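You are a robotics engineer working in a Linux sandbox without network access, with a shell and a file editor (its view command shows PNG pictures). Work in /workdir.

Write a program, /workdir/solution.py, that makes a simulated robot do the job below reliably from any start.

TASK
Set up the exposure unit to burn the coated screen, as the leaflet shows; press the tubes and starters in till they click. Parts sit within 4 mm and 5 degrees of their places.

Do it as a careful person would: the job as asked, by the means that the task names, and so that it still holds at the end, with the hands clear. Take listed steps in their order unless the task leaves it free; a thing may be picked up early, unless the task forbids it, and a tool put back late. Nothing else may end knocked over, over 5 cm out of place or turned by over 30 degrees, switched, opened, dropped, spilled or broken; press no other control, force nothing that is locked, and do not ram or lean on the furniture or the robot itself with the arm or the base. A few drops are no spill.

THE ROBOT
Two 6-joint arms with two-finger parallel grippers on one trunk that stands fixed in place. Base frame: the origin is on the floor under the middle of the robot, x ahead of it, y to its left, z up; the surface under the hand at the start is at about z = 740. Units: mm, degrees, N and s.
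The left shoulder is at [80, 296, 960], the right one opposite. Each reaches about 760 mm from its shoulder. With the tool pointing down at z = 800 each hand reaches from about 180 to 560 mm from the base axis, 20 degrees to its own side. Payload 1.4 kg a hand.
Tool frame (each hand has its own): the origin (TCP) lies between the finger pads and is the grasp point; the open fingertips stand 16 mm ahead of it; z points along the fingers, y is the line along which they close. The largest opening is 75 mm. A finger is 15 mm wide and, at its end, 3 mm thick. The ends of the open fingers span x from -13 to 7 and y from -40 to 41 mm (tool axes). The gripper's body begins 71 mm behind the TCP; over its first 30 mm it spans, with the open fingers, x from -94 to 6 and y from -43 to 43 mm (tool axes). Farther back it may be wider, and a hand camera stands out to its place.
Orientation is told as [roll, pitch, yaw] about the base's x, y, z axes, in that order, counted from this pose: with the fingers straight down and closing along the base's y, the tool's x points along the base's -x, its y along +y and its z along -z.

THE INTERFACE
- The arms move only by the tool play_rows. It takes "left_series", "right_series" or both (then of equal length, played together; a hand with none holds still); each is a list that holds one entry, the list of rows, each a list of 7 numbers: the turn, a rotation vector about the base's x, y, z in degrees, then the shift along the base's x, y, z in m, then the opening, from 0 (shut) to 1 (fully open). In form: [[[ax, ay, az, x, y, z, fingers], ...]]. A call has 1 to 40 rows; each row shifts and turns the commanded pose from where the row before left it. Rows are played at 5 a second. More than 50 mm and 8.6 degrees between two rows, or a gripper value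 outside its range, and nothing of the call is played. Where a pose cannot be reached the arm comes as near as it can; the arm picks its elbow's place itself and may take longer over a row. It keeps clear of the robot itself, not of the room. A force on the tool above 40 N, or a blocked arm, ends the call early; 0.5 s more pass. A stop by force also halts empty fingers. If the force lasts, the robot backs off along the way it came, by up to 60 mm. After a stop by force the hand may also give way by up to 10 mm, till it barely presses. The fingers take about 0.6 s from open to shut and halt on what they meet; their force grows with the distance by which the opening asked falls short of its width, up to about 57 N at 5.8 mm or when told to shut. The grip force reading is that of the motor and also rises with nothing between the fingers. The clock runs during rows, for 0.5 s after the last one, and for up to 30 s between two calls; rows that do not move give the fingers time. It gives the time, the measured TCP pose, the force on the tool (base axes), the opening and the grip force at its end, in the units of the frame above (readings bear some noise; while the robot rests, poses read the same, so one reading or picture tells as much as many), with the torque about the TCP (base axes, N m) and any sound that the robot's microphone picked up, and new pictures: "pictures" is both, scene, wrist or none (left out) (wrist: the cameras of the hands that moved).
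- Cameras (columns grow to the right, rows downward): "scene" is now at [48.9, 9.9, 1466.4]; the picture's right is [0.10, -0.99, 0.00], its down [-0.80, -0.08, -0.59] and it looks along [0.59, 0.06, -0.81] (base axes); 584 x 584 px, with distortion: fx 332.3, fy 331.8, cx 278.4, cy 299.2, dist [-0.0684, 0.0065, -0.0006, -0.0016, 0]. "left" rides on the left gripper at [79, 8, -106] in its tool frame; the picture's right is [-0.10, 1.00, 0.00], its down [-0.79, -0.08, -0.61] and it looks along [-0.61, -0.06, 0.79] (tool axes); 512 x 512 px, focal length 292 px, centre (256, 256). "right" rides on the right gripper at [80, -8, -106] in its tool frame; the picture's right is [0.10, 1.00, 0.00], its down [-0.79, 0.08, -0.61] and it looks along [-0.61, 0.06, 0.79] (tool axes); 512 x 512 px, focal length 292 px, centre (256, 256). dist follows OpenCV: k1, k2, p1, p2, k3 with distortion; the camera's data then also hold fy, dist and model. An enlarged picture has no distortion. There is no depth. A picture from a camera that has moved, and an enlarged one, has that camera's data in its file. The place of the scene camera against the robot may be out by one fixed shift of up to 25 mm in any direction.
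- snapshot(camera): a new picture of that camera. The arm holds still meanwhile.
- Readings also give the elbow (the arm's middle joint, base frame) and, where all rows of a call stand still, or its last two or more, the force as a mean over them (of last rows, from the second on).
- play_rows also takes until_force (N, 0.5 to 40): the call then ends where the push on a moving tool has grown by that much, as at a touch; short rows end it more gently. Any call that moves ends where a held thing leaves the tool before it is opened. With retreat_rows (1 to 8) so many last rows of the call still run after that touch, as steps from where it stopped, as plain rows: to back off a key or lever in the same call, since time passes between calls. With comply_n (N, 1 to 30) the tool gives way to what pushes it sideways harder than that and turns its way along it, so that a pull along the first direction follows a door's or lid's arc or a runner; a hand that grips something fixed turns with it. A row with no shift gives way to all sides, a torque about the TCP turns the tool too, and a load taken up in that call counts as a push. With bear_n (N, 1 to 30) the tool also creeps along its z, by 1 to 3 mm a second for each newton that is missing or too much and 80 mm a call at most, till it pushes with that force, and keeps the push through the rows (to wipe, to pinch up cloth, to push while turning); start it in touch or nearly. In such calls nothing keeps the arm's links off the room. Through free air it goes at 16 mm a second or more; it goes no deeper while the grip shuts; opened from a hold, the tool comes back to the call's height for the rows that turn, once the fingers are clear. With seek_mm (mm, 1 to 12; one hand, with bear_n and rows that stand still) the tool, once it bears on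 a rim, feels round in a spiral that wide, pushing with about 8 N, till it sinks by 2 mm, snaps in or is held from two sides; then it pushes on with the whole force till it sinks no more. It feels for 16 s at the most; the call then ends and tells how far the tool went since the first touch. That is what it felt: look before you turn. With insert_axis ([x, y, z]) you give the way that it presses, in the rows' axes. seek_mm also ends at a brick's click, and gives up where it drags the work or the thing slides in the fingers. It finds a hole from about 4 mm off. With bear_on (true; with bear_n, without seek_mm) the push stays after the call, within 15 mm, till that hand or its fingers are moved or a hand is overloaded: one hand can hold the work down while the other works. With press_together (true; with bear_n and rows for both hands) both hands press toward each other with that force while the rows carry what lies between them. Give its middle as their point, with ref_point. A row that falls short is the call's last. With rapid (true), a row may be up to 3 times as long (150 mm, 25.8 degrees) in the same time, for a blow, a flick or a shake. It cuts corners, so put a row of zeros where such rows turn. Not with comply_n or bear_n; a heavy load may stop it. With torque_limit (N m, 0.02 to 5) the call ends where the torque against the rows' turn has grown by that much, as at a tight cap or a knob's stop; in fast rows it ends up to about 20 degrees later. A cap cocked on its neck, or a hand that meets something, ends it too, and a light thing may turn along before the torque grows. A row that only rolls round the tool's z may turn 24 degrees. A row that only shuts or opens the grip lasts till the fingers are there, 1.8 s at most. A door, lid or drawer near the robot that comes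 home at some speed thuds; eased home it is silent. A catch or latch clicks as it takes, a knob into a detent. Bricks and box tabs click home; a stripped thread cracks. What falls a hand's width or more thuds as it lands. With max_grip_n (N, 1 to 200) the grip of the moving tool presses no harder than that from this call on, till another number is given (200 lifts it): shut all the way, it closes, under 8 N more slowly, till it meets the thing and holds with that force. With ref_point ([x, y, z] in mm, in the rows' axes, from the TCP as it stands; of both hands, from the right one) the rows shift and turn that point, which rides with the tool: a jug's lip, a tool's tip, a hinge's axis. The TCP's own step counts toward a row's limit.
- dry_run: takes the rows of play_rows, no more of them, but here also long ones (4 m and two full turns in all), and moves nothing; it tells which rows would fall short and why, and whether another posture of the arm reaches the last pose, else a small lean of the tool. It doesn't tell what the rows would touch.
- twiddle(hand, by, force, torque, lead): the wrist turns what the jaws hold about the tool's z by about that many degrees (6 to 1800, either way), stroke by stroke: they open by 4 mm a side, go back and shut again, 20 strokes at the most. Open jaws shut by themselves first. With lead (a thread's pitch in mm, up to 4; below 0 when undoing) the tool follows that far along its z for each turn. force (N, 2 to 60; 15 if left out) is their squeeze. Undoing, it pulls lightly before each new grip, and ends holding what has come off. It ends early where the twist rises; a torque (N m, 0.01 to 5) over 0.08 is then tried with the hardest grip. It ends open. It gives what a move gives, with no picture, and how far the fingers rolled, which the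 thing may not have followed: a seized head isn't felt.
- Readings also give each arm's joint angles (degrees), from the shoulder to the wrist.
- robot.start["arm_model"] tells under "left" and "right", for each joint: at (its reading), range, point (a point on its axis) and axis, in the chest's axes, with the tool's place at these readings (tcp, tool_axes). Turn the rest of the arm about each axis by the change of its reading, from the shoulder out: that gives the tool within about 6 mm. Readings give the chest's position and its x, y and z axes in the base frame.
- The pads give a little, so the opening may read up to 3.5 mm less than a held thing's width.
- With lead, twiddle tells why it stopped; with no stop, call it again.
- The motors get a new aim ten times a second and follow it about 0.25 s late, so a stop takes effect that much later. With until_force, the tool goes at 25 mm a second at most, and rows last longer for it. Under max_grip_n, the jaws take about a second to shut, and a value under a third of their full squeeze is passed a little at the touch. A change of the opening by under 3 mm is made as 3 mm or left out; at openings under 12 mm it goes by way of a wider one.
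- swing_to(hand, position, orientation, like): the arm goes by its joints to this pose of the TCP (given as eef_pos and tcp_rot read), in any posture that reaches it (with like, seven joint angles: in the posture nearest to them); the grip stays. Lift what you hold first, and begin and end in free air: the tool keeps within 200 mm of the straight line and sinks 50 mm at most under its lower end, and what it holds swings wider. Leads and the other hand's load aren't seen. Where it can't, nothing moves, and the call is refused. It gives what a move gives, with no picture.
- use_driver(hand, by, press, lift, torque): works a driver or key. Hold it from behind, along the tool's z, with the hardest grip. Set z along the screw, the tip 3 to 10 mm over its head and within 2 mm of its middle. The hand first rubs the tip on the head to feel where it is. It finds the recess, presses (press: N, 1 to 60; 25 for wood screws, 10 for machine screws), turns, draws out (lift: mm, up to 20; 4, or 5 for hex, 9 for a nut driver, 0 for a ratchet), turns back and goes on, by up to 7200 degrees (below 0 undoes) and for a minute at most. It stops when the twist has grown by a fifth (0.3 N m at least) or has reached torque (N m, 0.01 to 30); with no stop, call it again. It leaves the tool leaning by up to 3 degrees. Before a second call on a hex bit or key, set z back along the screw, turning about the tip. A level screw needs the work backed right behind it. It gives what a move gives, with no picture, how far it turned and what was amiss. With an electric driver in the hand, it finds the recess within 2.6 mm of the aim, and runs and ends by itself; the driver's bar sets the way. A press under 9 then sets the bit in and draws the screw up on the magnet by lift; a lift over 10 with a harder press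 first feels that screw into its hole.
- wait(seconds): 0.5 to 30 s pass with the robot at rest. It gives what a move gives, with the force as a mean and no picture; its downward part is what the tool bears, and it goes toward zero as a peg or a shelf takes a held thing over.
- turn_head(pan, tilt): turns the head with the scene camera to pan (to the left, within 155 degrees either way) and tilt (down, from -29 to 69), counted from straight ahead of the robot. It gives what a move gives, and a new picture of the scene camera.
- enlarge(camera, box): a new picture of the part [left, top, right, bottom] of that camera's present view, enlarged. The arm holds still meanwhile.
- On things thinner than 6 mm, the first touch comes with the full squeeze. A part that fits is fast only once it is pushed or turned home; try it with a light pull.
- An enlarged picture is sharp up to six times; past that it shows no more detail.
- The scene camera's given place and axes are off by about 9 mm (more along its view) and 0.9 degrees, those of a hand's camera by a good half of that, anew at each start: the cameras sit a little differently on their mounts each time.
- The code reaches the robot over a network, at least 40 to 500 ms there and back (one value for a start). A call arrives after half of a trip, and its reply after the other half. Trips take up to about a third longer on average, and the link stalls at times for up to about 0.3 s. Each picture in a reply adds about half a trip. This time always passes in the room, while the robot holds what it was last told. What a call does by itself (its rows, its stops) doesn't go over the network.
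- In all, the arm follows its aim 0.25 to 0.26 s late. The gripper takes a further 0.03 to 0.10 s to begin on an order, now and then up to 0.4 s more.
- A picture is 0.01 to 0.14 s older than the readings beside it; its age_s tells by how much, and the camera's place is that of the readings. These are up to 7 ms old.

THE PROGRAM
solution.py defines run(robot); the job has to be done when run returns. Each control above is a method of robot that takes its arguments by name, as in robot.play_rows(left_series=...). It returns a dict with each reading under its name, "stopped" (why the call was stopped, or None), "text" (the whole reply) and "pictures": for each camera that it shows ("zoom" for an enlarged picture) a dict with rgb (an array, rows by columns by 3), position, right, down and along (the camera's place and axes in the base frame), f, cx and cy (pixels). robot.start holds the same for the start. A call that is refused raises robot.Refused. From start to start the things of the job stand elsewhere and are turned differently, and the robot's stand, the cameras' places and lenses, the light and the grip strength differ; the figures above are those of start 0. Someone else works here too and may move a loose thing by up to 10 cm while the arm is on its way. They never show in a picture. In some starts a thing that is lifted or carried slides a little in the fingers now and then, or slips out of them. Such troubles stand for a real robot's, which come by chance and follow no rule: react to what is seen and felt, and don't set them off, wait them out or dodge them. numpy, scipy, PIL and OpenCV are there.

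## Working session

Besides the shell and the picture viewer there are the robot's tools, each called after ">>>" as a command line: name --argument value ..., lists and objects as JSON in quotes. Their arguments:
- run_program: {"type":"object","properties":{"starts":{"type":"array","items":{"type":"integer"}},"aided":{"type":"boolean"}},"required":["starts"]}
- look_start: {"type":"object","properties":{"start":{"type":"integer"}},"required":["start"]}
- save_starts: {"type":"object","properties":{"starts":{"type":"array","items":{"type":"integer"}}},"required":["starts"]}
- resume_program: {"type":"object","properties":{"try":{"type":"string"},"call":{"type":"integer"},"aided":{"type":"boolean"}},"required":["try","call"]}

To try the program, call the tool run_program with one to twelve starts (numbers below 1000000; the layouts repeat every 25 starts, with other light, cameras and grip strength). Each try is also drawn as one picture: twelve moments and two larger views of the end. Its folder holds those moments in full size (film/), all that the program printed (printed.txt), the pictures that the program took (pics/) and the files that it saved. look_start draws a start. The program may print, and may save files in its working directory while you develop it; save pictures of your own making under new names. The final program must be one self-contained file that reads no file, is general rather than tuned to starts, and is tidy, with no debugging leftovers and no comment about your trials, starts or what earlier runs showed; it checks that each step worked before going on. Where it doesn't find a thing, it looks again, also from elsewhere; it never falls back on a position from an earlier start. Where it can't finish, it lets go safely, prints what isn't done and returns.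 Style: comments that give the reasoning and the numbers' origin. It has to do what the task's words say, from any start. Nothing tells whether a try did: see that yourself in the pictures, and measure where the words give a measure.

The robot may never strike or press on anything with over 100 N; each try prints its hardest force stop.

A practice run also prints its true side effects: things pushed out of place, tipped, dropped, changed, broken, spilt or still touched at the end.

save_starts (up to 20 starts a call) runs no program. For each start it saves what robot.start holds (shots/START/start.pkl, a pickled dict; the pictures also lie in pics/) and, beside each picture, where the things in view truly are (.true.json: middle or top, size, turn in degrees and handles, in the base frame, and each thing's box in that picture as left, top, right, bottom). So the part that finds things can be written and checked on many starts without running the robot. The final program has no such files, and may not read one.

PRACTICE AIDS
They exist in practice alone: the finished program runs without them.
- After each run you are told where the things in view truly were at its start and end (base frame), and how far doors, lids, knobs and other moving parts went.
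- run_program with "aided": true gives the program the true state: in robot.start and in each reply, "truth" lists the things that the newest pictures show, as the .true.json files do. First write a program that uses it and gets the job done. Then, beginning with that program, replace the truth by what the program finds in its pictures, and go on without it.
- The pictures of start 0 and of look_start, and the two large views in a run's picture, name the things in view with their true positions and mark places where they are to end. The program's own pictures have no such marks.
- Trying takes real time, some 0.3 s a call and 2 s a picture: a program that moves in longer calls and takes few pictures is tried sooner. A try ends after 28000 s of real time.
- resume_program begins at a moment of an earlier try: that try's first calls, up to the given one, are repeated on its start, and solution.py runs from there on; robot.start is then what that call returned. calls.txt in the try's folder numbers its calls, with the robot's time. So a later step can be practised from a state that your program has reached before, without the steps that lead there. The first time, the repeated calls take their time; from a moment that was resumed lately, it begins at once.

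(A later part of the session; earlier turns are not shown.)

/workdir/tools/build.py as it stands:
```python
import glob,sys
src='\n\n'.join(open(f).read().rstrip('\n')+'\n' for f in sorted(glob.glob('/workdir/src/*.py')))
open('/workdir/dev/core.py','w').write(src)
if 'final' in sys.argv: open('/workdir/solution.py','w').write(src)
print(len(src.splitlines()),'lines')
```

```bash
cd /workdir && cat src/80_planning.py; cat dev/hooks.py; cat tools/brief.py; python tools/build.py
```

```text
# ------------------------------------------------------------------------------------------------
# Planning: which arm takes a thing by which grip, where it is put down on the way to be gripped
# anew, and how high the hand travels.
# ------------------------------------------------------------------------------------------------

HOVER = 50  # mm between a grip or a seat and the place from which the hand looks and closes in
LIFT = 22  # mm that a thing is lifted straight up before it is carried, and held over its guides
GAPE, CROOKED_GAPE = 10, 46  # how much wider than a thing the fingers open for it
REGRIP = 4  # the cost of putting a thing down on the way; a plain, easy move costs about 2
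FAIR = 5  # a seat that costs more needs the arm at full stretch or the hand leaning by some 50 degrees


def backed(T, distance):
    """The tool drawn back between its own axis and the vertical, in the plane of its pads."""
    x, z = T[..., :3, 0], T[..., :3, 2]
    return pose(p=distance * unit(unit(x * x[..., 2:] + z * z[..., 2:]) - z)) @ T


def strain(arm, T):
    """The cost of poses near a joint's stop or the arm's full stretch; infinite beyond them."""
    angles, spare = arm.angles_for(T)
    margin = np.minimum(angles - LOWEST, HIGHEST - angles).min(-1)
    margin = np.minimum(margin, 75 + arm.side * angles[..., 0])  # farther across it would meet the other arm
    return np.where((margin > 2) & (spare > 4), 2 * np.exp(-margin.clip(0) / 6) + 4 * np.exp(-spare.clip(0) / 12), np.inf)


def grip_costs(arms, kind, P, bodies, rise=LIFT, crooked=None):
    """The cost [arm, grip] of holding a thing at P, and which of its like turns gives that cost.

    Without bodies only level ground is minded, which is much quicker. `crooked` turns the grips.
    """
    tools = P @ kind.alike @ (kind.grips if crooked is None else crooked @ kind.grips)[:, None]
    openings = kind.widths + (GAPE if crooked is None else CROOKED_GAPE)
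    lean = angle_between(tools[..., :3, 2], -Z)
    g, s = np.nonzero(lean < 66)
    T = tools[g, s]
    cost = np.array([strain(arm, T) for arm in arms]) + (lean[g, s] / 40) ** 2 + kind.costs[g] / 2
    ground = apply(P, kind.model.corners)[:, 2].min()
    for opening in np.unique(openings):
        i = np.flatnonzero(np.isfinite(cost).any(0) & (openings[g] == opening))
        points, room = hand_points(opening)
        free = (T[i, 2, :3] @ points.T + T[i, 2, 3:] - room).min(1) - ground
        if bodies is not None:
            clear = free > -2
            free[clear] = clearance(apply(T[i[clear]], points), room, bodies + [(kind.model, P)], 4.5)
        # The soft arm can brush past something by 2 mm, but only if there is no other way.
        cost[:, i] += np.where(free > .5, 4 * np.exp(-free.clip(0, 4.5) / 2), np.where(free > -2, 20 - 2 * free, np.inf))
    for arm, row in zip(arms, cost):
        i = np.isfinite(row)
        row[i] += .3 * (strain(arm, backed(T[i], HOVER)) + strain(arm, shift(z=rise) @ T[i]))
    table = np.full((len(arms), *lean.shape), np.inf, np.float32)
    table[:, g, s] = cost
    return table.min(2), table.argmin(2)


def swivel(grip, degrees):
    """A turn of a thing about the upright line through the fingertips of a grip."""
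    tips = pose(p=grip[..., :3, 3] + TIP * grip[..., :3, 2])
    return tips @ turn(Z, degrees) @ inv(tips)


def crooked_costs(arms, P, bodies, costs):
    """Better grips of the film at P, and their turns.

    Its bar often lies far off and across the arm, where the hand cannot lean along it to reach.
    But the film is so light that fingers which come down crooked swing it round as they close.
    """
    twists, sheet = np.zeros(costs.shape), FILM.filling[FILM.filling[:, 2] == 0] + 5 * Z
    for twist in (-50, -35, -20, 20, 35, 50):
        cost = grip_costs(arms, FILM, P, bodies, crooked=swivel(FILM.grips, twist))[0] + 1 + abs(twist) / 25
        for g in np.flatnonzero((cost < costs).any(0)):
            swept = apply(P @ swivel(FILM.grips[g], np.linspace(0, twist, 9)[1:]), sheet)
            cost[:, g] += 0 if clearance(swept, 0, bodies, 5).min() > 3 else np.inf
        twists[cost < costs] = twist
        costs = np.minimum(cost, costs)
    return costs, twists


class Ground:
    """A map, at 2 mm a cell, of how far each place on the table is from what lies there."""

    def __init__(self, world, thing):
        def distance(things):
            free = np.ones((500, 750), np.uint8)
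            for corners in things:
                cv2.fillConvexPoly(free, cv2.convexHull(np.stack(self.cell(corners)[::-1], -1)), 0)
            return 2 * (cv2.distanceTransform(free, cv2.DIST_L2, 5) - cv2.distanceTransform(1 - free, cv2.DIST_L2, 5))

        self.boards = distance(apply(board.pose(), board.model.corners) for board in world.boards)
        cradles = [apply(board.pose(), points) for board in world.boards for *_, points in board.model.solids[1:]]
        self.free = distance([apply(T, model.corners) for model, T in world.bodies(thing, *world.boards)]
                             + cradles + [block(0, world.edge + 5, -750, 750, 0, 0)])

    @staticmethod
    def cell(points):
        return np.int32(np.clip(points[..., 0] / 2, 0, 499)), np.int32(np.clip(points[..., 1] / 2 + 375, 0, 749))

    def spots(self, kind, rests):
        """Poses in which a thing would lie level and clear of others: well on a board, or off both."""
        grid = np.stack(np.meshgrid(np.arange(240, 701, 20), np.arange(-560, 561, 20), TABLE), -1).reshape(-1, 3)
        inside = -self.boards[self.cell(grid)]
        poses = pose(p=grid + np.outer(inside > 0, 9 * Z))[:, None] @ rests
        cells = self.cell(apply(poses, kind.filling))
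        level = (inside[:, None] > 35) | (self.boards[cells].min(-1) > 18)
        return poses[level & (self.free[cells].min(-1) > 20)]


class Leg:
    """One move of a thing. hold and approach are the tool's pose on it, after and before the fingers close."""

    def __init__(self, arm, thing, hold, twist, width, target, last, cost):
        self.arm, self.thing, self.hold, self.width = arm, thing, hold, width
        self.approach, self.opening = swivel(hold, twist) @ hold, width + (CROOKED_GAPE if twist else GAPE)
        self.target, self.last, self.cost = target, last, cost


def plan(world, thing, goal, whim=0.):
    """The first leg of the cheapest way to the goal, by way of up to two places on the table.

    whim scatters the costs of the grips, so that what has failed is not simply done again.
    """
    kind, bodies = thing.kind, world.bodies(thing)

    def weigh(P, bodies):
        return [table.ravel() for table in grip_costs(world.arms, kind, P, bodies, LIFT + kind.entry * (P is goal))]

    sunk = clearance(apply(thing.pose(), kind.model.corners), 0, [(board.model, board.pose()) for board in world.boards], 0)
    places = [shift(z=-sunk) @ thing.pose(), goal]  # as measured, it may seem to lie a little in the ground
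    costs, turns = (list(column) for column in zip(*(weigh(P, bodies) for P in places)))
    twists = np.zeros(len(costs[0]))
    if kind is FILM:
        costs[0], twists = (table.ravel() for table in crooked_costs(world.arms, places[0], bodies, costs[0].reshape(2, -1)))
    costs[0] = costs[0] + whim * world.random.random(len(twists))
    route, total = [], (costs[0] + costs[1]).min()
    if total > REGRIP + 3 and np.isfinite(costs[0]).any() and np.isfinite(costs[1]).any():
        ground = Ground(world, thing)
        for rest in kind.rests:
            for P in world.random.permutation(ground.spots(kind, yawed([rest], 30)))[:240 // len(kind.rests)]:
                for column, entry in zip((places, costs, turns), (P, *weigh(P, None))):
                    column.append(entry)
        costs, checked = np.array(costs, np.float32), {0, 1}
        legs = np.array([(costs + row).min(1) for row in costs]) + REGRIP * (1 - np.eye(len(costs)))
        while True:  # check the places on the best route against all bodies, until it has no unchecked ones
            totals = legs[0][:, None] + np.where(np.eye(len(legs)), 0, legs) + legs[1] - REGRIP
            totals[:2], totals[:, :2] = np.inf, np.inf
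            stops = np.unravel_index(totals.argmin(), totals.shape)
            if totals[stops] >= total:
                break
            if checked.issuperset(stops):
                route, total = stops, totals[stops]
                break
            for k in set(stops) - checked:
                checked.add(k)
                costs[k], turns[k] = weigh(places[k], bodies)
                legs[k] = legs[:, k] = (costs + costs[k]).min(1) + REGRIP
    if not np.isfinite(total):
        return None
    stop = route[0] if len(route) else 1
    best = (costs[0] + costs[stop]).argmin()
    arm, grip = divmod(best, len(kind.grips))
    before, after = (kind.alike[turns[k][best]] for k in (0, stop))
    return Leg(world.arms[arm], thing, before @ kind.grips[grip], twists[best], kind.widths[grip],
               places[stop] @ after @ inv(before), stop == 1, total)


def rehearse(world, C, limit):
    """What the hardest seat costs with the case at C, or a third of the dearest way of a large part.

    It gives up as soon as that is over the limit. Small parts always find room to be gripped anew.
    """
    poses, bodies, worst = {CASE: C}, world.bodies(world.case, *world.parts) + [(CASE.model, C)], 0
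    for kind, below, local in STEPS:
        poses[kind] = poses[below] @ local
        if worst < limit:
            worst = max(worst, grip_costs(world.arms, kind, poses[kind], bodies, LIFT + kind.entry)[0].min())
        bodies = bodies + [(kind.model, poses[kind])]
    world = copy.copy(world)
    world.case, world.parts = world.case.imagined(C), [part for part in world.parts if not part.kind.clicks]
    for i, part in enumerate(world.parts):
        if worst < limit and not part.kind.round and not part.lost:
            leg = plan(world, part, poses[part.kind])
            worst = max(worst, min(leg.cost / 4, 20) if leg else 20)
            world.parts[i] = part.imagined(poses[part.kind])
    return worst


def plan_drag(world):
    """The least drag of the case that makes all steps fair; None if they are already."""
    C, ground, bodies = world.case.pose(), Ground(world, world.case), world.bodies(world.case)
    best, leg, first = rehearse(world, C, np.inf), None, grip_costs(world.arms, CASE, C, bodies)[0]
    steps = np.array([(-x, y, 0, 0, 0, yaw) for x in range(-20, 181, 20) for y in range(-40, 41, 20) for yaw in (0, -12, 12, -25, 25)])
    for step in steps[np.argsort(norm(steps * (1, 2, 1, 1, 1, 1.5), axis=1))][1:]:
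        if best < FAIR:
            break
        cells = ground.cell(apply(nudge(C, np.linspace(0, step, 8)), CASE.filling))
        room = np.minimum(ground.free[cells], ground.boards[cells]).min(1)
        if room[1:].min() > min(room[0] - 3, 12):
            target = nudge(C, step)
            cost = first + grip_costs(world.arms, CASE, target, bodies)[0]
            worst = rehearse(world, target, best - .5) if cost.min() < 20 else np.inf
            if worst < best - .5:
                arm, grip = np.unravel_index(cost.argmin(), cost.shape)
                best, leg = worst, Leg(world.arms[arm], world.case, CASE.grips[grip], 0, CASE.widths[grip], target, True, worst)
    return leg


def travel(world, arm, angles):
    """Move an arm by its joints, raised on the way as far as is needed to keep 20 mm off everything."""
    points, room = hand_points(round(arm.opening if arm.held is None else arm.width))
    if arm.held is not None:
        load = apply(inv(arm.pose()) @ arm.held.pose(), arm.held.kind.filling)
        points, room = np.r_[points, load], np.r_[room, .02 * norm(load, axis=1)]
    bodies, paths = world.bodies(arm.held), []
    for rise in (0, 4, 8, 13, 20, 30, 45):  # degrees of the upper arm, some 8 mm each; the wrist keeps the hand's pitch
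        lift = np.array([0, -rise, 0, rise, 0, 0])
        corners = np.array([arm.angles, *np.clip([arm.angles + lift, angles + lift], LOWEST + 2, HIGHEST - 2), angles])
        path = np.vstack([np.linspace(a, b, int((np.abs(b - a) / (3, 3, 3, 5, 5, 7)).max()) + 2)[1:]
                          for a, b in zip(corners, corners[1:]) if (a != b).any()] + [angles])
        free = clearance(apply(arm.pose(angles=np.r_[[arm.angles], path]), points), room, bodies)
        paths.append((min(free[1:].min() - min(free[0], free[-1]) + 1, 0), -rise, path))
        if paths[-1][0] == 0:
            break
    arm.follow(max(paths, key=lambda entry: entry[:2])[2])


def outlooks(world, arms, point, distance):
    """Arms and tool poses that have a point that far ahead: the easiest, and the easiest from another side."""
    T = (shift(*point) @ turn(Z, np.arange(0, 360, 20))[:, None] @ turn(Y, np.arange(-60, 61, 15)) @ DOWN
         @ shift(z=-distance)).reshape(-1, 4, 4)
    points, room = hand_points(75)
    cost = np.array([strain(arm, T) for arm in arms]) + (angle_between(T[:, :3, 2], -Z) / 40) ** 2
    cost[:, clearance(apply(T, points), room, world.bodies(), 40) < 30] = np.inf
    found = []
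    while len(found) < 2 and np.isfinite(cost).any():
        arm, k = np.unravel_index(cost.argmin(), cost.shape)
        found.append((arms[arm], T[k]))
        cost[:, angle_between(T[:, :3, 1], T[k, :3, 1]) < 70] += 5
    return found
"""debug hooks: logs to log.txt, overlays to ov/, checkpoints to ck_*.pkl"""
from dbg import *
import core,os,builtins,io,traceback
LOG=open('log.txt','w',buffering=1);os.makedirs('ov',exist_ok=True)
def log(*a): builtins.print(*a,file=LOG)
N=[0];last={};CALLS=[0];DATA=[]
class Counted:
    def __init__(s,r): s._r=r;s.start=r.start;s.Refused=r.Refused
    def __getattr__(s,n):
        f=getattr(s._r,n)
        def g(**k):
            CALLS[0]+=1;r=f(**k);last['r']=r
            if r.get('truth'): last['truth']=r['truth']
            return r
        return g
_loc=core.locate
def loc(view,model,M,cov,others=(),starts=3):
    f=_loc(view,model,M,cov,others,starts);last.setdefault('fits',[]).append((view,model,M,f,others));return f
core.locate=loc
def sd(th):
    _,S=th.belief.expect(th.pose);return np.sqrt(np.diag(S@th.belief.P@S.T))
_m=World.measure
def measure(w,eye,view,thing,*a,**k):
    last['fits']=[];before=thing.pose();r=_m(w,eye,view,thing,*a,**k)
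    view,model,M,f,others=max(last['fits'],key=lambda e:e[3].score);last.setdefault('drawn',[]).append((model,f.M,others,thing.kind.name,f.score));last['view']=view
    log(f'  look{N[0]+1}',eye.name,thing.kind.name,r,'sc',[round(float(e[3].score),2) for e in last['fits']],'n',f.count,'innov',turn6(gap(f.M,M),eye.camera()),'moved',gap(thing.pose(),before).round(1))
    return r
World.measure=measure
_look=World.look
def look(w,*a,**k):
    last['drawn']=[];r=_look(w,*a,**k);N[0]+=1;D=last['drawn']
    Image.fromarray(draw(last['view'],[d[:3] for d in D],text=f'{N[0]} '+' '.join('%s %.2f'%(d[3][:4],d[4]) for d in D))).save(f'ov/{N[0]:03d}.jpg',quality=88)
    return r
def turn6(g,T): return np.r_[T[:3,:3]@g[:3],T[:3,:3]@g[3:]].round(1)
World.look=look
_cal=World.calibrate_camera
def cal(w,arm):
    last['fits']=[];r=_cal(w,arm);log('  fingers',arm.name,round(last['fits'][0][3].score,2),w.belief.x[arm.mount]);return r
World.calibrate_camera=cal
_note=Arm.note
def note(arm,r):
    _note(arm,r)
    if 'r' not in last: return
    snd=[l for l in r['text'].splitlines() if not l.startswith(('t:','left_','right_','chest','head','left joints','right joints','stops so far'))]
    log('   ',arm.name[0],'c%d t%.0f'%(CALLS[0],r['t']),'at',arm.reading[:3,3].round(1),'lag',gap(arm.command,arm.reading).round(1),'F',arm.force.round(0),'w',arm.width,*snd)
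Arm.note=note
_push=Arm.push
def push(arm,T,f):
    _push(arm,T,f);log('       push',f,'miss',gap(T,arm.pose()).round(1))
Arm.push=push
_disp=core.displacement
def disp(*a):
    r=_disp(*a);log('       displacement %.1f'%r,*a[3:]);return r
core.displacement=disp
_find=World.find
def find(w,eye,top,kind,effort):
    L=[t for t in (w.case,w.leaflet,*w.parts) if t.kind is kind and t.lost];last['fits']=[];_find(w,eye,top,kind,effort)
    if L: log('  find',eye.name,kind.name,effort,[None if t.lost else t.pose()[:3,3].round() for t in L],[round(float(e[3].score),2) for e in last['fits']])
World.find=find
_survey=World.survey
def survey(w,eye,top):
    _survey(w,eye,top);N[0]+=1;cam=inv(eye.camera(top));log('  survey picture',N[0])
    Image.fromarray(draw(top,[(t.model,cam@t.pose(),[]) for t in w.things()])).save(f'ov/{N[0]:03d}.jpg',quality=88)
World.survey=survey
_move=Arm.move
def move(arm,T,*a,**k):
    _move(arm,T,*a,**k);log('       miss',gap(T,arm.pose()).round(1))
Arm.move=move
def traced(cls,name):
    f=getattr(cls,name)
    def g(*a,**k):
        show=lambda v:v.kind.name if isinstance(v,Thing) else v.name if isinstance(v,(Eye,Kind)) else 'Leg(%s %.1f last=%s lean %.0f)'%(v.arm.name,v.cost,v.last,angle_between((v.target@v.hold)[:3,2],-Z)) if isinstance(v,Leg) else '%.1f'%v if isinstance(v,float) else str(v) if isinstance(v,(int,str,bool,np.bool_,type(None))) else '.'
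        log('>>',name,*map(show,a[1:]),'c%d'%CALLS[0],time.strftime('%H:%M:%S'))
        try: r=f(*a,**k)
        except Exception as e: log('!!',name,repr(e),'' if isinstance(e,Trouble) else traceback.format_exc());raise
        log('<<',name,show(r));return r
    setattr(cls,name,g)
for n,f in list(vars(Job).items()):
    if callable(f) and n not in('__init__','go','park','watch','attempt','work','search'): traced(Job,n)
_att=Job.attempt
def attempt(job,action,*a):
    if not job.leg: checkpoint(job)
    return _att(job,action,*a)
Job.attempt=attempt
NAMES=dict(glass='plate',film='positive')
def truth(robot,kind,near):
    r=robot.snapshot(camera='scene');C=[t for t in r.get('truth',[]) if t['name'].endswith(NAMES.get(kind.name,kind.name))]
    return min(C,key=lambda t:norm(np.array(t['centre'])-near)) if C else None
def snap(robot,cam,name,w=None,point=None,size=80):
    if point is None: im=robot.snapshot(camera=cam)['pictures'][cam]['rgb']
    else: im=w.head.picture(np.array([point]),size).rgb
    N[0]+=1;Image.fromarray((255*(im/255.)**.75).astype(np.uint8)).save(f'ov/{N[0]:03d}.jpg',quality=88);log('  pic',N[0],name)
SHARED={k:v for k,v in vars(core).items() if isinstance(v,Kind)};SHARED.update({k+'.model':v.model for k,v in list(SHARED.items())})
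def checkpoint(job,base=0):
    class P(pickle.Pickler):
        def persistent_id(s,o): return 'robot' if isinstance(o,Counted) else 'troubles' if o is job.troubles else next((k for k,v in SHARED.items() if v is o),None) if isinstance(o,(Kind,Model)) else None
    P(open(f'ck_{CALLS[0]}.pkl','wb')).dump(job);log('CHECKPOINT',CALLS[0])
def restore(robot,path):
    class U(pickle.Unpickler):
        def persistent_load(s,k): return robot if k=='robot' else (Trouble,robot.Refused,np.linalg.LinAlgError) if k=='troubles' else SHARED[k]
    CALLS[0]=int(path.split('_')[-1][:-4]);return U(open(path,'rb')).load()

def resume(robot,path):
    robot=Counted(robot);job=restore(robot,path)
    try:
        if job.world.case.lost or not hasattr(job,'latest') or not job.latest: job.attempt(job.prepare)
        while len(job.seated)<len(STEPS): job.attempt(job.advance)
    except Trouble as t: print('Giving up',t)
    job.attempt(job.rest);print('seated',len(job.seated))
import sys,re
for f in sys.argv[1:]:
    print('=====',f);o='';kind='';ctx=[];lastmiss=None;t=0
    for l in open(f+'/log.txt'):
        l=re.sub(' +',' ',l.strip());p=l.split()
        if not p: continue
        if p[0]=='>>':
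            ctx.append(p[1])
            if p[1] in('carry','drag'):
                print(o);o='%s %s %s '%(p[-2],p[1][0],l[l.index('('):l.index(')')+1].replace('last=','').replace('lean ','').replace('True','T').replace('False','F'));kind=''
            if p[1] in('empty_hand','let_go','inspect'): o+={'empty_hand':' EMPTY','let_go':' |','inspect':' i'}[p[1]]
        elif p[0] in('<<','!!'):
            c=ctx.pop() if ctx else ''
            if p[0]=='!!' and p[2] not in o[-80:]: o+=' !!'+' '.join(p[2:])[:110]
        elif p[0].startswith('look'):
            if not kind and ctx and ctx[-1]=='grip': kind=p[2];o+=kind+' L'+p[0][4:]
            if p[3]=='False': o+=' ?%s%s'%(p[2][:3],p[0][4:])
        elif p[0]=='displacement' and ctx:
            if ctx[-1]=='lower': o+=' a'+p[1]
            elif ctx[-1]=='carry': o+=' D'+p[1]
            elif ctx[-1]=='grip' and float(p[1])>3: o+=' m'+p[1]
        elif p[0]=='push': o+=' p%s(%s)'%(p[1],re.findall(r'-?\d+\.\d*',l[l.index('['):])[2])
        elif p[0]=='find' : o+=' [%s%s]'%(p[2][:4],'?' if 'None' in l else '')
        elif p[0]=='survey': o+=' S'+p[2]
        elif p[0] in 'lr':
            if 'heard' in l: o+=' '+l[l.index('heard')+7:].split()[0].upper()
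            if 'stopped' in l: o+=' STOP(%s %s)'%(p[1],l[l.index('stopped'):][:90])
    print(o)
1706 lines
```

>>> run_program --starts '[1,2,3,4,7,8]'

```text
start 1: the program ran to its end; ended at 991 s after 669 calls; force stops 0; side effects: none; picture: runs/017_start1/film.png
truly, at the start (base frame, mm): exposure case middle [474.0, -16.0, 772.0], turned -16.0 degrees; glass plate middle [544.0, 308.0, 764.0], turned -88.0 degrees; film positive middle [579.0, -224.0, 755.0], turned 173.0 degrees; coated screen middle [363.0, 426.0, 759.0], turned 178.0 degrees; pressure pad middle [600.0, -438.0, 772.0], turned -148.0 degrees; steel weight middle [311.0, 208.0, 767.0], turned -141.0 degrees; steel weight middle [371.0, 179.0, 767.0], turned 159.0 degrees; lamp tube middle [337.0, -255.0, 761.0], turned -91.0 degrees; lamp starter middle [431.0, -274.0, 759.0], turned 68.0 degrees; lamp tube middle [385.0, -256.0, 761.0], turned -91.0 degrees; lamp starter middle [406.0, -557.0, 750.0], turned -82.0 degrees; lamp tube middle [508.0, -452.0, 757.0], turned 91.0 degrees; lamp starter middle [361.0, -458.0, 759.0], turned 14.0 degrees; lamp board middle [477.0, -322.0, 750.0], turned -91.0 degrees; glass board middle [469.0, 306.0, 744.0], turned -88.0 degrees; folded teal t-shirt middle [505.0, -729.0, 792.0], turned -90.0 degrees
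truly, at the end (base frame, mm): exposure case middle [474.0, -16.0, 772.0], turned -16.0 degrees; glass plate middle [474.0, -15.0, 811.0], turned -15.0 degrees; film positive middle [477.0, -4.0, 806.0], turned -15.0 degrees; coated screen middle [475.0, -17.0, 811.0], turned 165.0 degrees; pressure pad middle [476.0, -16.0, 826.0], turned -15.0 degrees; steel weight middle [440.0, -7.0, 845.0], turned 143.0 degrees; steel weight middle [511.0, -26.0, 845.0], turned -143.0 degrees; lamp tube middle [451.0, -9.0, 768.0], turned 164.0 degrees; lamp tube middle [439.0, -52.0, 768.0], turned 164.0 degrees; lamp tube middle [463.0, 34.0, 768.0], turned 165.0 degrees
Trying again: the starter does not go in
Trying again: the right arm was stopped: stopped in row 2 (right hand): the arm was blocked; the commanded pose is now the measured one
Trying again: the right arm was stopped: stopped in row 2 (right hand): the held thing left the tool; the commanded pose is now the measured one
The exposure unit is set up.

start 2: the program ran to its end; ended at 1045 s after 717 calls; force stops 0; side effects: none; picture: runs/017_start2/film.png
truly, at the start (base frame, mm): exposure case middle [492.0, 116.0, 772.0], turned 150.0 degrees; glass plate middle [621.0, 473.0, 764.0], turned 155.0 degrees; film positive middle [563.0, -170.0, 755.0], turned -90.0 degrees; coated screen middle [347.0, 504.0, 759.0], turned 102.0 degrees; pressure pad middle [682.0, -324.0, 770.0], turned 141.0 degrees; steel weight middle [419.0, 307.0, 767.0], turned -83.0 degrees; steel weight middle [295.0, 316.0, 767.0], turned -62.0 degrees; lamp tube middle [344.0, -178.0, 761.0], turned -90.0 degrees; lamp starter middle [465.0, -217.0, 759.0], turned 62.0 degrees; lamp tube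 middle [392.0, -179.0, 761.0], turned -90.0 degrees; lamp starter middle [403.0, -380.0, 759.0], turned 171.0 degrees; lamp tube middle [508.0, -315.0, 757.0], turned -118.0 degrees; lamp starter middle [423.0, -319.0, 759.0], turned -9.0 degrees; lamp board middle [484.0, -244.0, 750.0], turned -90.0 degrees; glass board middle [454.0, 438.0, 744.0], turned -89.0 degrees; folded teal t-shirt middle [505.0, -629.0, 792.0], turned -90.0 degrees
truly, at the end (base frame, mm): exposure case middle [406.0, 94.0, 772.0], turned 149.0 degrees; glass plate middle [406.0, 94.0, 811.0], turned 149.0 degrees; film positive middle [401.0, 83.0, 806.0], turned 149.0 degrees; coated screen middle [408.0, 96.0, 811.0], turned -31.0 degrees; pressure pad middle [409.0, 96.0, 826.0], turned 149.0 degrees; steel weight middle [440.0, 76.0, 845.0], turned -114.0 degrees; steel weight middle [378.0, 115.0, 845.0], turned -99.0 degrees; lamp starter middle [315.0, 95.0, 770.0], turned 141.0 degrees; lamp starter middle [338.0, 134.0, 770.0], turned -98.0 degrees; lamp starter middle [362.0, 172.0, 770.0], turned -43.0 degrees
Trying again: the place for the tube cannot be seen
Trying again: the pad does not go in
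Trying again: the pad does not go in
The exposure unit is set up.

start 3: the program ran to its end; ended at 1628 s after 863 calls; force stops 0; side effects: none; picture: runs/017_start3/film.png
truly, at the start (base frame, mm): exposure case middle [573.0, -12.0, 772.0], turned 97.0 degrees; glass plate middle [677.0, 404.0, 764.0], turned -161.0 degrees; film positive middle [627.0, -237.0, 755.0], turned 27.0 degrees; coated screen middle [411.0, 399.0, 759.0], turned 108.0 degrees; pressure pad middle [714.0, -438.0, 770.0], turned -96.0 degrees; steel weight middle [400.0, 259.0, 767.0], turned -124.0 degrees; steel weight middle [550.0, 223.0, 767.0], turned 141.0 degrees; lamp tube middle [485.0, -434.0, 757.0], turned -93.0 degrees; lamp starter middle [520.0, -380.0, 759.0], turned 110.0 degrees; lamp tube middle [405.0, -180.0, 756.0], turned 89.0 degrees; lamp starter middle [392.0, -381.0, 759.0], turned -88.0 degrees; lamp tube middle [475.0, -270.0, 761.0], turned -89.0 degrees; lamp starter middle [445.0, -511.0, 750.0], turned -158.0 degrees; lamp board middle [521.0, -334.0, 750.0], turned -89.0 degrees; glass board middle [533.0, 344.0, 744.0], turned -91.0 degrees; folded teal t-shirt middle [555.0, -729.0, 792.0], turned -90.0 degrees
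truly, at the end (base frame, mm): exposure case middle [571.0, -8.0, 772.0], turned 88.0 degrees; glass plate middle [677.0, 404.0, 764.0], turned -161.0 degrees; film positive middle [627.0, -237.0, 755.0], turned 27.0 degrees; coated screen middle [411.0, 399.0, 759.0], turned 108.0 degrees; pressure pad middle [714.0, -438.0, 770.0], turned -96.0 degrees; steel weight middle [400.0, 259.0, 767.0], turned -124.0 degrees; steel weight middle [550.0, 223.0, 767.0], turned 141.0 degrees; lamp tube middle [524.0, -30.0, 768.0], turned 88.0 degrees; lamp starter middle [618.0, 69.0, 770.0], turned 67.0 degrees; lamp tube middle [614.0, -33.0, 768.0], turned 88.0 degrees; lamp starter middle [422.0, -114.0, 751.0], turned -150.0 degrees; lamp tube middle [569.0, -32.0, 768.0], turned -92.0 degrees; lamp starter middle [445.0, -511.0, 751.0], turned -158.0 degrees
Trying again: the left arm was stopped: stopped in row 3 (left hand): the arm was blocked; the commanded pose is now the measured one
Trying again: the left arm was stopped: stopped in row 3 (left hand): the arm was blocked; the commanded pose is now the measured one
Trying again: the left arm was stopped: stopped in row 3 (left hand): the arm was blocked; the commanded pose is now the measured one
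Trying again: the left arm was stopped: stopped in row 2 (left hand): the arm was blocked; the commanded pose is now the measured one
Trying again: the left arm was stopped: stopped in row 3 (left hand): the arm was blocked; the commanded pose is now the measured one
Trying again: the left arm was stopped: stopped in row 2 (left hand): the arm was blocked; the commanded pose is now the measured one
Trying again: the right arm was stopped: stopped in row 3 (right hand): the arm was blocked; the commanded pose is now the measured one
Trying again: the right arm was stopped: stopped in row 3 (right hand): the arm was blocked; the commanded pose is now the measured one
Trying again: the right arm was stopped: stopped in row 3 (right hand): the arm was blocked; the commanded pose is now the measured one
Trying again: the right arm was stopped: stopped in row 3 (right hand): the arm was blocked; the commanded pose is now the measured one
Trying again: the right arm was stopped: stopped in row 3 (right hand): the arm was blocked; the commanded pose is now the measured one
Trying again: the right arm was stopped: stopped in row 3 (right hand): the arm was blocked; the commanded pose is now the measured one
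Trying again: the right arm was stopped: stopped in row 3 (right hand): the arm was blocked; the commanded pose is now the measured one
Trying again: the right arm was stopped: stopped in row 3 (right hand): the arm was blocked; the commanded pose is now the measured one
Giving up: it went wrong too often
Not put in: starter, starter, glass, film, screen, pad, weight, weight

start 4: the program ran to its end; ended at 840 s after 553 calls; force stops 0; side effects: none; picture: runs/017_start4/film.png
truly, at the start (base frame, mm): exposure case middle [361.0, 49.0, 772.0], turned -79.0 degrees; glass plate middle [568.0, 454.0, 764.0], turned 125.0 degrees; film positive middle [505.0, -212.0, 755.0], turned -93.0 degrees; coated screen middle [315.0, 484.0, 759.0], turned -120.0 degrees; pressure pad middle [565.0, -372.0, 772.0], turned -5.0 degrees; steel weight middle [465.0, 229.0, 758.0], turned 77.0 degrees; steel weight middle [334.0, 329.0, 767.0], turned 165.0 degrees; lamp tube middle [260.0, -380.0, 757.0], turned -49.0 degrees; lamp starter middle [385.0, -393.0, 759.0], turned 68.0 degrees; lamp tube middle [333.0, -211.0, 761.0], turned -93.0 degrees; lamp starter middle [463.0, -379.0, 759.0], turned 176.0 degrees; lamp tube middle [381.0, -214.0, 761.0], turned -93.0 degrees; lamp starter middle [443.0, -312.0, 759.0], turned 35.0 degrees; glass board middle [433.0, 418.0, 744.0], turned -91.0 degrees; lamp board middle [422.0, -282.0, 750.0], turned -93.0 degrees; folded teal t-shirt middle [455.0, -679.0, 792.0], turned -90.0 degrees
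truly, at the end (base frame, mm): exposure case middle [361.0, 49.0, 772.0], turned -79.0 degrees; glass plate middle [361.0, 50.0, 811.0], turned -79.0 degrees; film positive middle [373.0, 52.0, 806.0], turned -79.0 degrees; coated screen middle [359.0, 50.0, 811.0], turned 101.0 degrees; pressure pad middle [359.0, 50.0, 826.0], turned 101.0 degrees; steel weight middle [366.0, 13.0, 845.0], turned -92.0 degrees; steel weight middle [352.0, 86.0, 845.0], turned -169.0 degrees; lamp starter middle [378.0, -27.0, 770.0], turned -175.0 degrees; lamp tube middle [313.0, 64.0, 768.0], turned -79.0 degrees; lamp starter middle [333.0, -36.0, 770.0], turned 45.0 degrees; lamp starter middle [422.0, -18.0, 770.0], turned -68.0 degrees
Trying again: the right arm fell short
Trying again: the right arm fell short
Trying again: the screen does not lie in its place
The exposure unit is set up.

start 7: the program ran to its end; ended at 531 s after 341 calls; force stops 11, the hardest at 44 N; side effects: uv starter is still touched; uv case is still touched; picture: runs/017_start7/film.png
truly, at the start (base frame, mm): exposure case middle [566.0, -89.0, 772.0], turned -21.0 degrees; glass plate middle [642.0, 299.0, 764.0], turned 174.0 degrees; film positive middle [634.0, -322.0, 755.0], turned -107.0 degrees; coated screen middle [415.0, 361.0, 759.0], turned -53.0 degrees; pressure pad middle [645.0, -485.0, 772.0], turned -25.0 degrees; steel weight middle [369.0, 197.0, 767.0], turned 5.0 degrees; steel weight middle [520.0, 149.0, 767.0], turned 64.0 degrees; lamp tube middle [393.0, -526.0, 757.0], turned 103.0 degrees; lamp starter middle [480.0, -537.0, 759.0], turned 6.0 degrees; lamp tube middle [426.0, -349.0, 761.0], turned -90.0 degrees; lamp starter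 middle [536.0, -435.0, 759.0], turned 17.0 degrees; lamp tube middle [474.0, -349.0, 761.0], turned -90.0 degrees; lamp starter middle [518.0, -571.0, 757.0], turned -90.0 degrees; lamp board middle [518.0, -415.0, 750.0], turned -90.0 degrees; glass board middle [504.0, 254.0, 744.0], turned -91.0 degrees
truly, at the end (base frame, mm): exposure case middle [346.0, -75.0, 772.0], turned -39.0 degrees; glass plate middle [642.0, 299.0, 764.0], turned 174.0 degrees; film positive middle [633.0, -322.0, 755.0], turned -107.0 degrees; coated screen middle [415.0, 361.0, 759.0], turned -53.0 degrees; pressure pad middle [645.0, -485.0, 772.0], turned -25.0 degrees; steel weight middle [369.0, 197.0, 767.0], turned 5.0 degrees; steel weight middle [520.0, 149.0, 767.0], turned 64.0 degrees; lamp tube middle [356.0, -24.0, 768.0], turned 141.0 degrees; lamp starter middle [381.0, -177.0, 771.0], turned -39.0 degrees; lamp tube middle [328.0, -59.0, 768.0], turned -39.0 degrees; lamp starter middle [374.0, -145.0, 785.0], turned -134.0 degrees; lamp tube middle [300.0, -94.0, 768.0], turned -39.0 degrees; lamp starter middle [519.0, -572.0, 757.0], turned -72.0 degrees; lamp board middle [518.0, -415.0, 750.0], turned -90.0 degrees; glass board middle [504.0, 254.0, 744.0], turned -91.0 degrees
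sed its limit at 43 N (the readings are from after the stop); the commanded pose is now the measured one
Trying again: the right arm was stopped: stopped in row 2 (right hand): the force on the tool passed its limit at 41 N (the readings are from after the stop); the commanded pose is now the measured one
Trying again: the right arm was stopped: stopped in row 2 (right hand): the force on the tool passed its limit at 44 N (the readings are from after the stop); the commanded pose is now the measured one
Trying again: the right arm was stopped: stopped in row 2 (right hand): the arm was blocked (hand on something outside); the commanded pose is now the measured one
Trying again: the right arm was stopped: stopped in row 2 (right hand): the force on the tool passed its limit at 44 N (the readings are from after the stop); the commanded pose is now the measured one
Giving up: it went wrong too often
Trying again: the right arm was stopped: stopped in row 3 (right hand): the force on the tool passed its limit at 40 N (the readings are from after the stop); the commanded pose is now the measured one
Trying again: the right arm was stopped: stopped in row 2 (right hand): the force on the tool passed its limit at 41 N (the readings are from after the stop); the commanded pose is now the measured one
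Trying again: the right arm was stopped: stopped in row 3 (right hand): the force on the tool passed its limit at 41 N (the readings are from after the stop); the commanded pose is now the measured one
Trying again: the right arm was stopped: stopped in row 2 (right hand): the arm was blocked; the commanded pose is now the measured one
Trying again: the right arm was stopped: stopped in row 3 (right hand): the arm was blocked; the commanded pose is now the measured one
Trying again: the right arm was stopped: stopped in row 2 (right hand): the force on the tool passed its limit at 41 N (the readings are from after the stop); the commanded pose is now the measured one
Trying again: the right arm was stopped: stopped in row 2 (right hand): the force on the tool passed its limit at 42 N (the readings are from after the stop); the commanded pose is now the measured one
Trying again: the right arm was stopped: stopped in row 2 (right hand): the force on the tool passed its limit at 40 N (the readings are from after the stop); the commanded pose is now the measured one
Giving up: it went wrong too often
Not put in: starter, starter, glass, film, screen, pad, weight, weight

start 8: the program ran to its end; ended at 886 s after 592 calls; force stops 0; side effects: none; picture: runs/017_start8/film.png
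truly, at the start (base frame, mm): exposure case middle [416.0, 87.0, 772.0], turned -123.0 degrees; glass plate middle [525.0, 468.0, 764.0], turned 167.0 degrees; film positive middle [499.0, -160.0, 755.0], turned -90.0 degrees; coated screen middle [300.0, 560.0, 759.0], turned 43.0 degrees; pressure pad middle [552.0, -286.0, 772.0], turned -3.0 degrees; steel weight middle [265.0, 431.0, 767.0], turned 5.0 degrees; steel weight middle [298.0, 353.0, 767.0], turned -158.0 degrees; lamp tube middle [279.0, -170.0, 761.0], turned -90.0 degrees; lamp starter middle [452.0, -252.0, 759.0], turned 119.0 degrees; lamp tube middle [327.0, -239.0, 760.0], turned -90.0 degrees; lamp starter middle [321.0, -383.0, 759.0], turned -80.0 degrees; lamp tube middle [252.0, -260.0, 757.0], turned -89.0 degrees; lamp starter middle [426.0, -298.0, 759.0], turned 46.0 degrees; lamp board middle [420.0, -235.0, 750.0], turned -90.0 degrees; folded teal t-shirt middle [455.0, -629.0, 792.0], turned -90.0 degrees; folded teal t-shirt middle [462.0, -623.0, 771.0], turned -89.0 degrees
truly, at the end (base frame, mm): exposure case middle [416.0, 87.0, 772.0], turned -123.0 degrees; glass plate middle [418.0, 85.0, 811.0], turned -123.0 degrees; film positive middle [427.0, 79.0, 806.0], turned -123.0 degrees; coated screen middle [417.0, 87.0, 811.0], turned 57.0 degrees; pressure pad middle [418.0, 87.0, 826.0], turned 57.0 degrees; steel weight middle [398.0, 56.0, 845.0], turned 2.0 degrees; steel weight middle [438.0, 118.0, 845.0], turned -116.0 degrees; lamp tube middle [392.0, 131.0, 768.0], turned -122.0 degrees; lamp starter middle [413.0, -4.0, 770.0], turned -43.0 degrees; lamp starter middle [375.0, 21.0, 770.0], turned -58.0 degrees; lamp starter middle [337.0, 45.0,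 770.0], turned -7.0 degrees
Trying again: the starter has slid too far in the fingers
The exposure unit is set up.
```

```bash
cd /workdir && python tools/brief.py runs/017_start1 runs/017_start2 runs/017_start3 runs/017_start7 | cut -c1-420
```

```text
===== runs/017_start1
 [case] [leaf] [glas] [film] [scre] [pad] [tube] [star] [weig] S1 i i i i i i i i i i i i
c62 c (right 0.9 T 0) tube L18 a0.8 p6(1.6) p9(2.) p12(2.2) SNAP p16(2.9) |
c92 c (right 1.0 T 15) tube L23 a1.8 a1.2 p6(0.8) p9(1.1) p12(2.1) SNAP p16(2.5) |
c122 c (right 1.9 T 15) tube L28 a0.7 p6(2.2) p9(2.5) p12(3.8) SNAP p16(5.1) |
c151 c (right 9.9 F 45) starter L33 ?sta35 a0.4 p4(3.6) |
c175 c (right 1.5 T 20) starter L38 a0.5 p6(0.2) p9(1.2) p12(2.1) p16(2.6) p20(3.8) SNAP p25(7.2) |
c204 c (right 10.6 F 40) starter L43 ?sta46 a1.0 |
c226 c (right 2.1 T 30) starter L48 a0.3 SNAP p4(-0.2) |
c250 c (right 17.3 F 0) starter L53 a2.5 a0.9 |
c273 c (right 11.6 F 40) starter L58 a1.3 p4(-2.7) |
c296 c (right 2.5 T 35) starter L63 a0.9 p4(-8.3) a2.9 a2.5 a2.0 p4(-7.6) a1.6 a1.0 p4(-7.9) !!Trouble('the starter does not go in') EMPTY | i i
c352 c (right 2.8 T 35) starter L74 a1.0 p4(-8.1) a2.4 a1.6 a0.5 p6(1.) p9(1.7) p12(2.7) p16(4.) STOP(c388 stopped in row 2 (right hand): the arm was blocked; the commanded pose is now the measured) !!Trouble('the right arm was stopped: stopped in row 2 (right hand): the arm was blocked; the commanded pose is  !!Trouble('the right arm was stopped: stopped in row 2 (right hand): the arm was blocked; the commanded pose
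c402 c (right 3.6 T 40) starter L83 a1.6 a1.7 a2.7 p4(-6.6) a4.1 a3.3 a1.0 p4(-5.6) SNAP p6(2.1) |
c441 c (left 3.5 T 0) glass L90 a2.8 a0.8 p4(-0.3) | D1.7
c469 c (right 10.0 F 10) film L96 a3.2 a3.4 a0.5 |
c495 c (right 3.7 T 20) film L101 a1.6 a2.9 a0.6 | D1.1
c525 c (left 3.1 T 20) screen L107 a2.1 a0.8 | D1.1
c553 c (right 2.7 T 30) pad L113 a1.2 p4(-1.9) | D2.4
c581 c (right 2.3 T 30) weight L119 STOP(c592 stopped in row 2 (right hand): the held thing left the tool; the commanded pose is now the) !!Trouble('the right arm was stopped: stopped in row 2 (right hand): the held thing left the tool; the commanded !!Trouble('the right arm was stopped: stopped in row 2 (right hand): the held thing left the tool; the commanded !!Trouble('the right arm was stopped: stopped in row 2 (
c613 c (left 2.5 T 30) weight L124 a0.9 p4(-1.6) | D1.2
c641 c (left 1.5 T 20) weight L130 a1.3 a0.6 | D0.9
===== runs/017_start2
 [case] [leaf] [glas] [film] [scre] [pad] [tube] [star] [weig] S1 ?cas5 i i i i i i i i i i i i
c61 c (left 2.2 T 20) tube L18 ?cas21 ?cas22 !!Trouble('the place for the tube cannot be seen') EMPTY | i ?cas23 ?cas24 i [case] S26
c115 c (right 1.4 T 15) tube L31 a2.6 a0.6 p6(2.5) SNAP p9(3.1) |
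c144 c (right 1.0 T 15) tube L36 a1.2 p6(2.9) p9(3.) p12(4.2) p16(5.4) SNAP p20(7.4) |
c174 c (right 1.0 T 0) tube L41 a0.6 p6(1.4) p9(1.9) SNAP p12(2.8) |
c202 c (right 15.4 F 0) starter L46 a2.1 a0.2 |
c227 c (left 10.0 F 40) starter L51 a1.2 |
c251 c (left 0.9 T 0) starter L56 a1.0 SNAP p4(1.1) |
c276 c (right 5.1 T 55) starter L61 ?sta65 a1.8 a2.7 a1.6 p4(-7.8) a2.1 a2.3 a1.4 p4(-5.7) p6(-5.6) SNAP p9(2.) |
c316 c (right 16.8 F 0) starter L68 a1.0 |
c339 c (right 9.7 F 45) starter L73 ?sta75 a1.4 a0.5 |
c364 c (right 1.0 T 5) starter L78 a1.8 a1.3 SNAP p4(1.4) |
c390 c (left 2.5 T 20) glass L83 a0.9 p4(-2.4) | D1.0
c416 c (right 5.8 T 30) film L89 a1.4 a2.4 a0.6 p4(-15.2) a2.4 a1.9 a0.8 | D1.1
c460 c (left 1.5 T 0) screen L97 a1.1 | D1.5
c487 c (right 6.9 T 60) pad L103 ?cas107 a1.3 p4(-13.8) ?cas108 ?cas109 a3.0 a1.5 a1.3 p4(-13.4) ?cas110 ?cas111 a0.9 p4(-11.4) !!Trouble('the pad does not go in') EMPTY | i i
c551 c (right 7.0 T 60) pad L114 a1.3 a1.3 p4(-15.9) a0.3 p4(-12.7) a0.4 p4(-12.6) !!Trouble('the pad does not go in') EMPTY | i i
c613 c (right 7.2 T 60) pad L125 a1.0 | D2.2
c641 c (left 1.1 T 10) weight L131 a0.9 p4(-13.6) a1.1 | D1.1
c679 c (left 1.0 T 0) weight L139 a0.8 p4(-13.9) a1.1 p4(-0.7) | D1.1
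===== runs/017_start3
 [case] [leaf] [glas] [film] [scre] [pad] [tube] [star] [weig] S1 i i i i i i i i i i i i
c62 d (right 3.7 T 20) case L18 | i
c84 c (right 5.2 T 25) tube L21 a0.8 p6(2.7) p9(3.4) p12(4.5) SNAP p16(5.5) |
c114 c (right 2.3 T 25) tube L26 a1.9 a1.2 p6(2.3) SNAP p9(2.3) |
c142 c (right 3.8 T 20) tube L31 a2.1 a1.6 a1.4 SNAP |
c171 c (right 13.7 F 40) starter L36 a3.4 a1.1 |
c195 c (left 5.1 T 40) starter L41 a1.9 a2.8 a1.7 p6(1.2) p9(2.) p12(4.) STOP(c222 stopped in row 3 (left hand): the arm was blocked; the commanded pose is now the measured ) !!Trouble('the left arm was stopped: stopped in row 3 (left hand): the arm was blocked; the commanded pose is no !!Trouble('the left arm was stopped: stopped in row 3 (left hand): the arm was blocked; the commanded pose is no !!Trouble('the left
c238 c (left 5.9 T 40) starter L48 a1.9 a0.8 p6(1.4) p9(3.4) p12(5.3) STOP(c264 stopped in row 3 (left hand): the arm was blocked; the commanded pose is now the measured ) !!Trouble('the left arm was stopped: stopped in row 3 (left hand): the arm was blocked; the commanded pose is no !!Trouble('the left arm was stopped: stopped in row 3 (left hand): the arm was blocked; the commanded pose is no !!Trouble('the left ar
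c279 c (left 5.4 T 40) starter L55 a2.0 a1.1 p4(0.7) p6(1.2) p9(3.1) p12(4.6) STOP(c306 stopped in row 3 (left hand): the arm was blocked; the commanded pose is now the measured ) !!Trouble('the left arm was stopped: stopped in row 3 (left hand): the arm was blocked; the commanded pose is no !!Trouble('the left arm was stopped: stopped in row 3 (left hand): the arm was blocked; the commanded pose is no !!Trouble('the
c321 c (left 5.9 T 35) starter L62 a2.8 a2.3 a5.4 p4(0.2) p6(1.6) p9(2.9) p12(4.5) p16(6.1) STOP(c350 stopped in row 2 (left hand): the arm was blocked; the commanded pose is now the measured ) !!Trouble('the left arm was stopped: stopped in row 2 (left hand): the arm was blocked; the commanded pose is no !!Trouble('the left arm was stopped: stopped in row 2 (left hand): the arm was blocked; the commanded pose is no 
c365 c (left 5.6 T 40) starter L69 a0.8 p4(0.5) p6(1.5) p9(2.9) p12(4.3) STOP(c391 stopped in row 3 (left hand): the arm was blocked; the commanded pose is now the measured ) !!Trouble('the left arm was stopped: stopped in row 3 (left hand): the arm was blocked; the commanded pose is no !!Trouble('the left arm was stopped: stopped in row 3 (left hand): the arm was blocked; the commanded pose is no !!Trouble('the left
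c406 c (left 6.2 T 35) starter L76 a4.3 a1.3 p6(2.1) p9(3.3) p12(5.1) p16(6.6) STOP(c433 stopped in row 2 (left hand): the arm was blocked; the commanded pose is now the measured ) !!Trouble('the left arm was stopped: stopped in row 2 (left hand): the arm was blocked; the commanded pose is no !!Trouble('the left arm was stopped: stopped in row 2 (left hand): the arm was blocked; the commanded pose is no !!Trouble('th
c447 c (left 7.4 T 40) starter L83 a2.4 a1.2 SNAP p4(0.9) |
c473 c (right 11.3 F 0) starter L88 a0.5 |
c497 c (right 5.7 T 55) starter L93 a1.1 p4(-8.) ?sta98 a1.1 p6(1.2) STOP(c528 stopped in row 3 (right hand): the arm was blocked; the commanded pose is now the measured) !!Trouble('the right arm was stopped: stopped in row 3 (right hand): the arm was blocked; the commanded pose is  !!Trouble('the right arm was stopped: stopped in row 3 (right hand): the arm was blocked; the commanded pose is  !!Trouble('the right ar
c542 c (right 6.2 T 55) starter L102 a1.8 a2.7 a0.5 p6(1.2) p9(2.4) STOP(c567 stopped in row 3 (right hand): the arm was blocked; the commanded pose is now the measured) !!Trouble('the right arm was stopped: stopped in row 3 (right hand): the arm was blocked; the commanded pose is  !!Trouble('the right arm was stopped: stopped in row 3 (right hand): the arm was blocked; the commanded pose is  !!Trouble('the right arm
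c584 c (right 6.0 T 55) starter L109 a1.0 p4(-6.2) ?sta114 a2.2 a1.5 a1.6 p6(1.2) STOP(c617 stopped in row 3 (right hand): the arm was blocked; the commanded pose is now the measured) !!Trouble('the right arm was stopped: stopped in row 3 (right hand): the arm was blocked; the commanded pose is  !!Trouble('the right arm was stopped: stopped in row 3 (right hand): the arm was blocked; the commanded pose is  !!Trouble(
c633 c (right 5.8 T 55) starter L118 a1.7 a1.5 a1.8 p4(-6.7) ?sta123 a3.1 a0.8 p4(-6.7) ?sta125 a1.9 a3.7 a1.7 p6(1.7) STOP(c678 stopped in row 3 (right hand): the arm was blocked; the commanded pose is now the measured) !!Trouble('the right arm was stopped: stopped in row 3 (right hand): the arm was blocked; the commanded pose is  !!Trouble('the right arm was stopped: stopped in row 3 (right hand): the arm was block
c694 c (right 6.6 T 55) starter L129 a0.1 p6(0.7) p9(2.6) STOP(c717 stopped in row 3 (right hand): the arm was blocked; the commanded pose is now the measured) !!Trouble('the right arm was stopped: stopped in row 3 (right hand): the arm was blocked; the commanded pose is  !!Trouble('the right arm was stopped: stopped in row 3 (right hand): the arm was blocked; the commanded pose is  !!Trouble('the right arm was stopp
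c733 c (right 9.9 T 55) starter L136 ?sta140 a0.2 p4(0.6) p6(0.9) STOP(c756 stopped in row 3 (right hand): the arm was blocked; the commanded pose is now the measured) !!Trouble('the right arm was stopped: stopped in row 3 (right hand): the arm was blocked; the commanded pose is  !!Trouble('the right arm was stopped: stopped in row 3 (right hand): the arm was blocked; the commanded pose is  !!Trouble('the right arm w
c772 c (right 6.5 T 55) starter L143 a0.9 p6(0.6) STOP(c794 stopped in row 3 (right hand): the arm was blocked; the commanded pose is now the measured) !!Trouble('the right arm was stopped: stopped in row 3 (right hand): the arm was blocked; the commanded pose is  !!Trouble('the right arm was stopped: stopped in row 3 (right hand): the arm was blocked; the commanded pose is  !!Trouble('the right arm was stopped: stop
c810 c (right 8.9 T 55) starter L150 ?sta154 a3.1 a1.6 a0.6 p4(-6.1) a1.4 a1.1 p4(-1.9) p6(1.5) p9(3.3) STOP(c846 stopped in row 3 (right hand): the arm was blocked; the commanded pose is now the measured) !!Trouble('the right arm was stopped: stopped in row 3 (right hand): the arm was blocked; the commanded pose is  !!Trouble('the right arm was stopped: stopped in row 3 (right hand): the arm was blocked; the command
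===== runs/017_start7
 [case] [leaf] [glas] [film] [scre] [pad] [tube] [star?] [star] [weig] S1 i i i i i i i i i i i i
c63 d (right 4.6 T 20) case L18 | i
c85 c (right 1.4 T 20) tube L21 a2.5 a1.3 a1.2 p6(0.7) p9(1.2) p12(2.) SNAP p16(2.5) |
c117 c (right 1.9 T 18) tube L26 a1.7 a1.5 a2.2 p4(0.2) p6(0.9) p9(2.1) p12(2.1) SNAP p16(3.4) |
c149 c (right 2.3 T 25) tube L31 a2.1 a1.2 SNAP |
c175 c (right 10.8 F 40) starter L36 a0.7 p4(-2.3) |
c200 c (right 2.8 T 35) starter L41 a0.7 SNAP p4(0.7) |
c224 c (right 12.4 F 15) starter L46 a1.0 |
c247 c (right 6.5 T 55) starter L51 a1.7 a2.3 a1.2 p4(-6.8) a4.4 a0.7 p6(1.2) p9(2.6) p12(4.4) SNAP STOP(c282 stopped in row 3 (right hand): the arm was blocked; the commanded pose is now the measured) !!Trouble('the right arm was stopped: stopped in row 3 (right hand): the arm was blocked; the commanded pose is  !!Trouble('the right arm was stopped: stopped in row 3 (right hand): the arm was blocked; the commanded p
```

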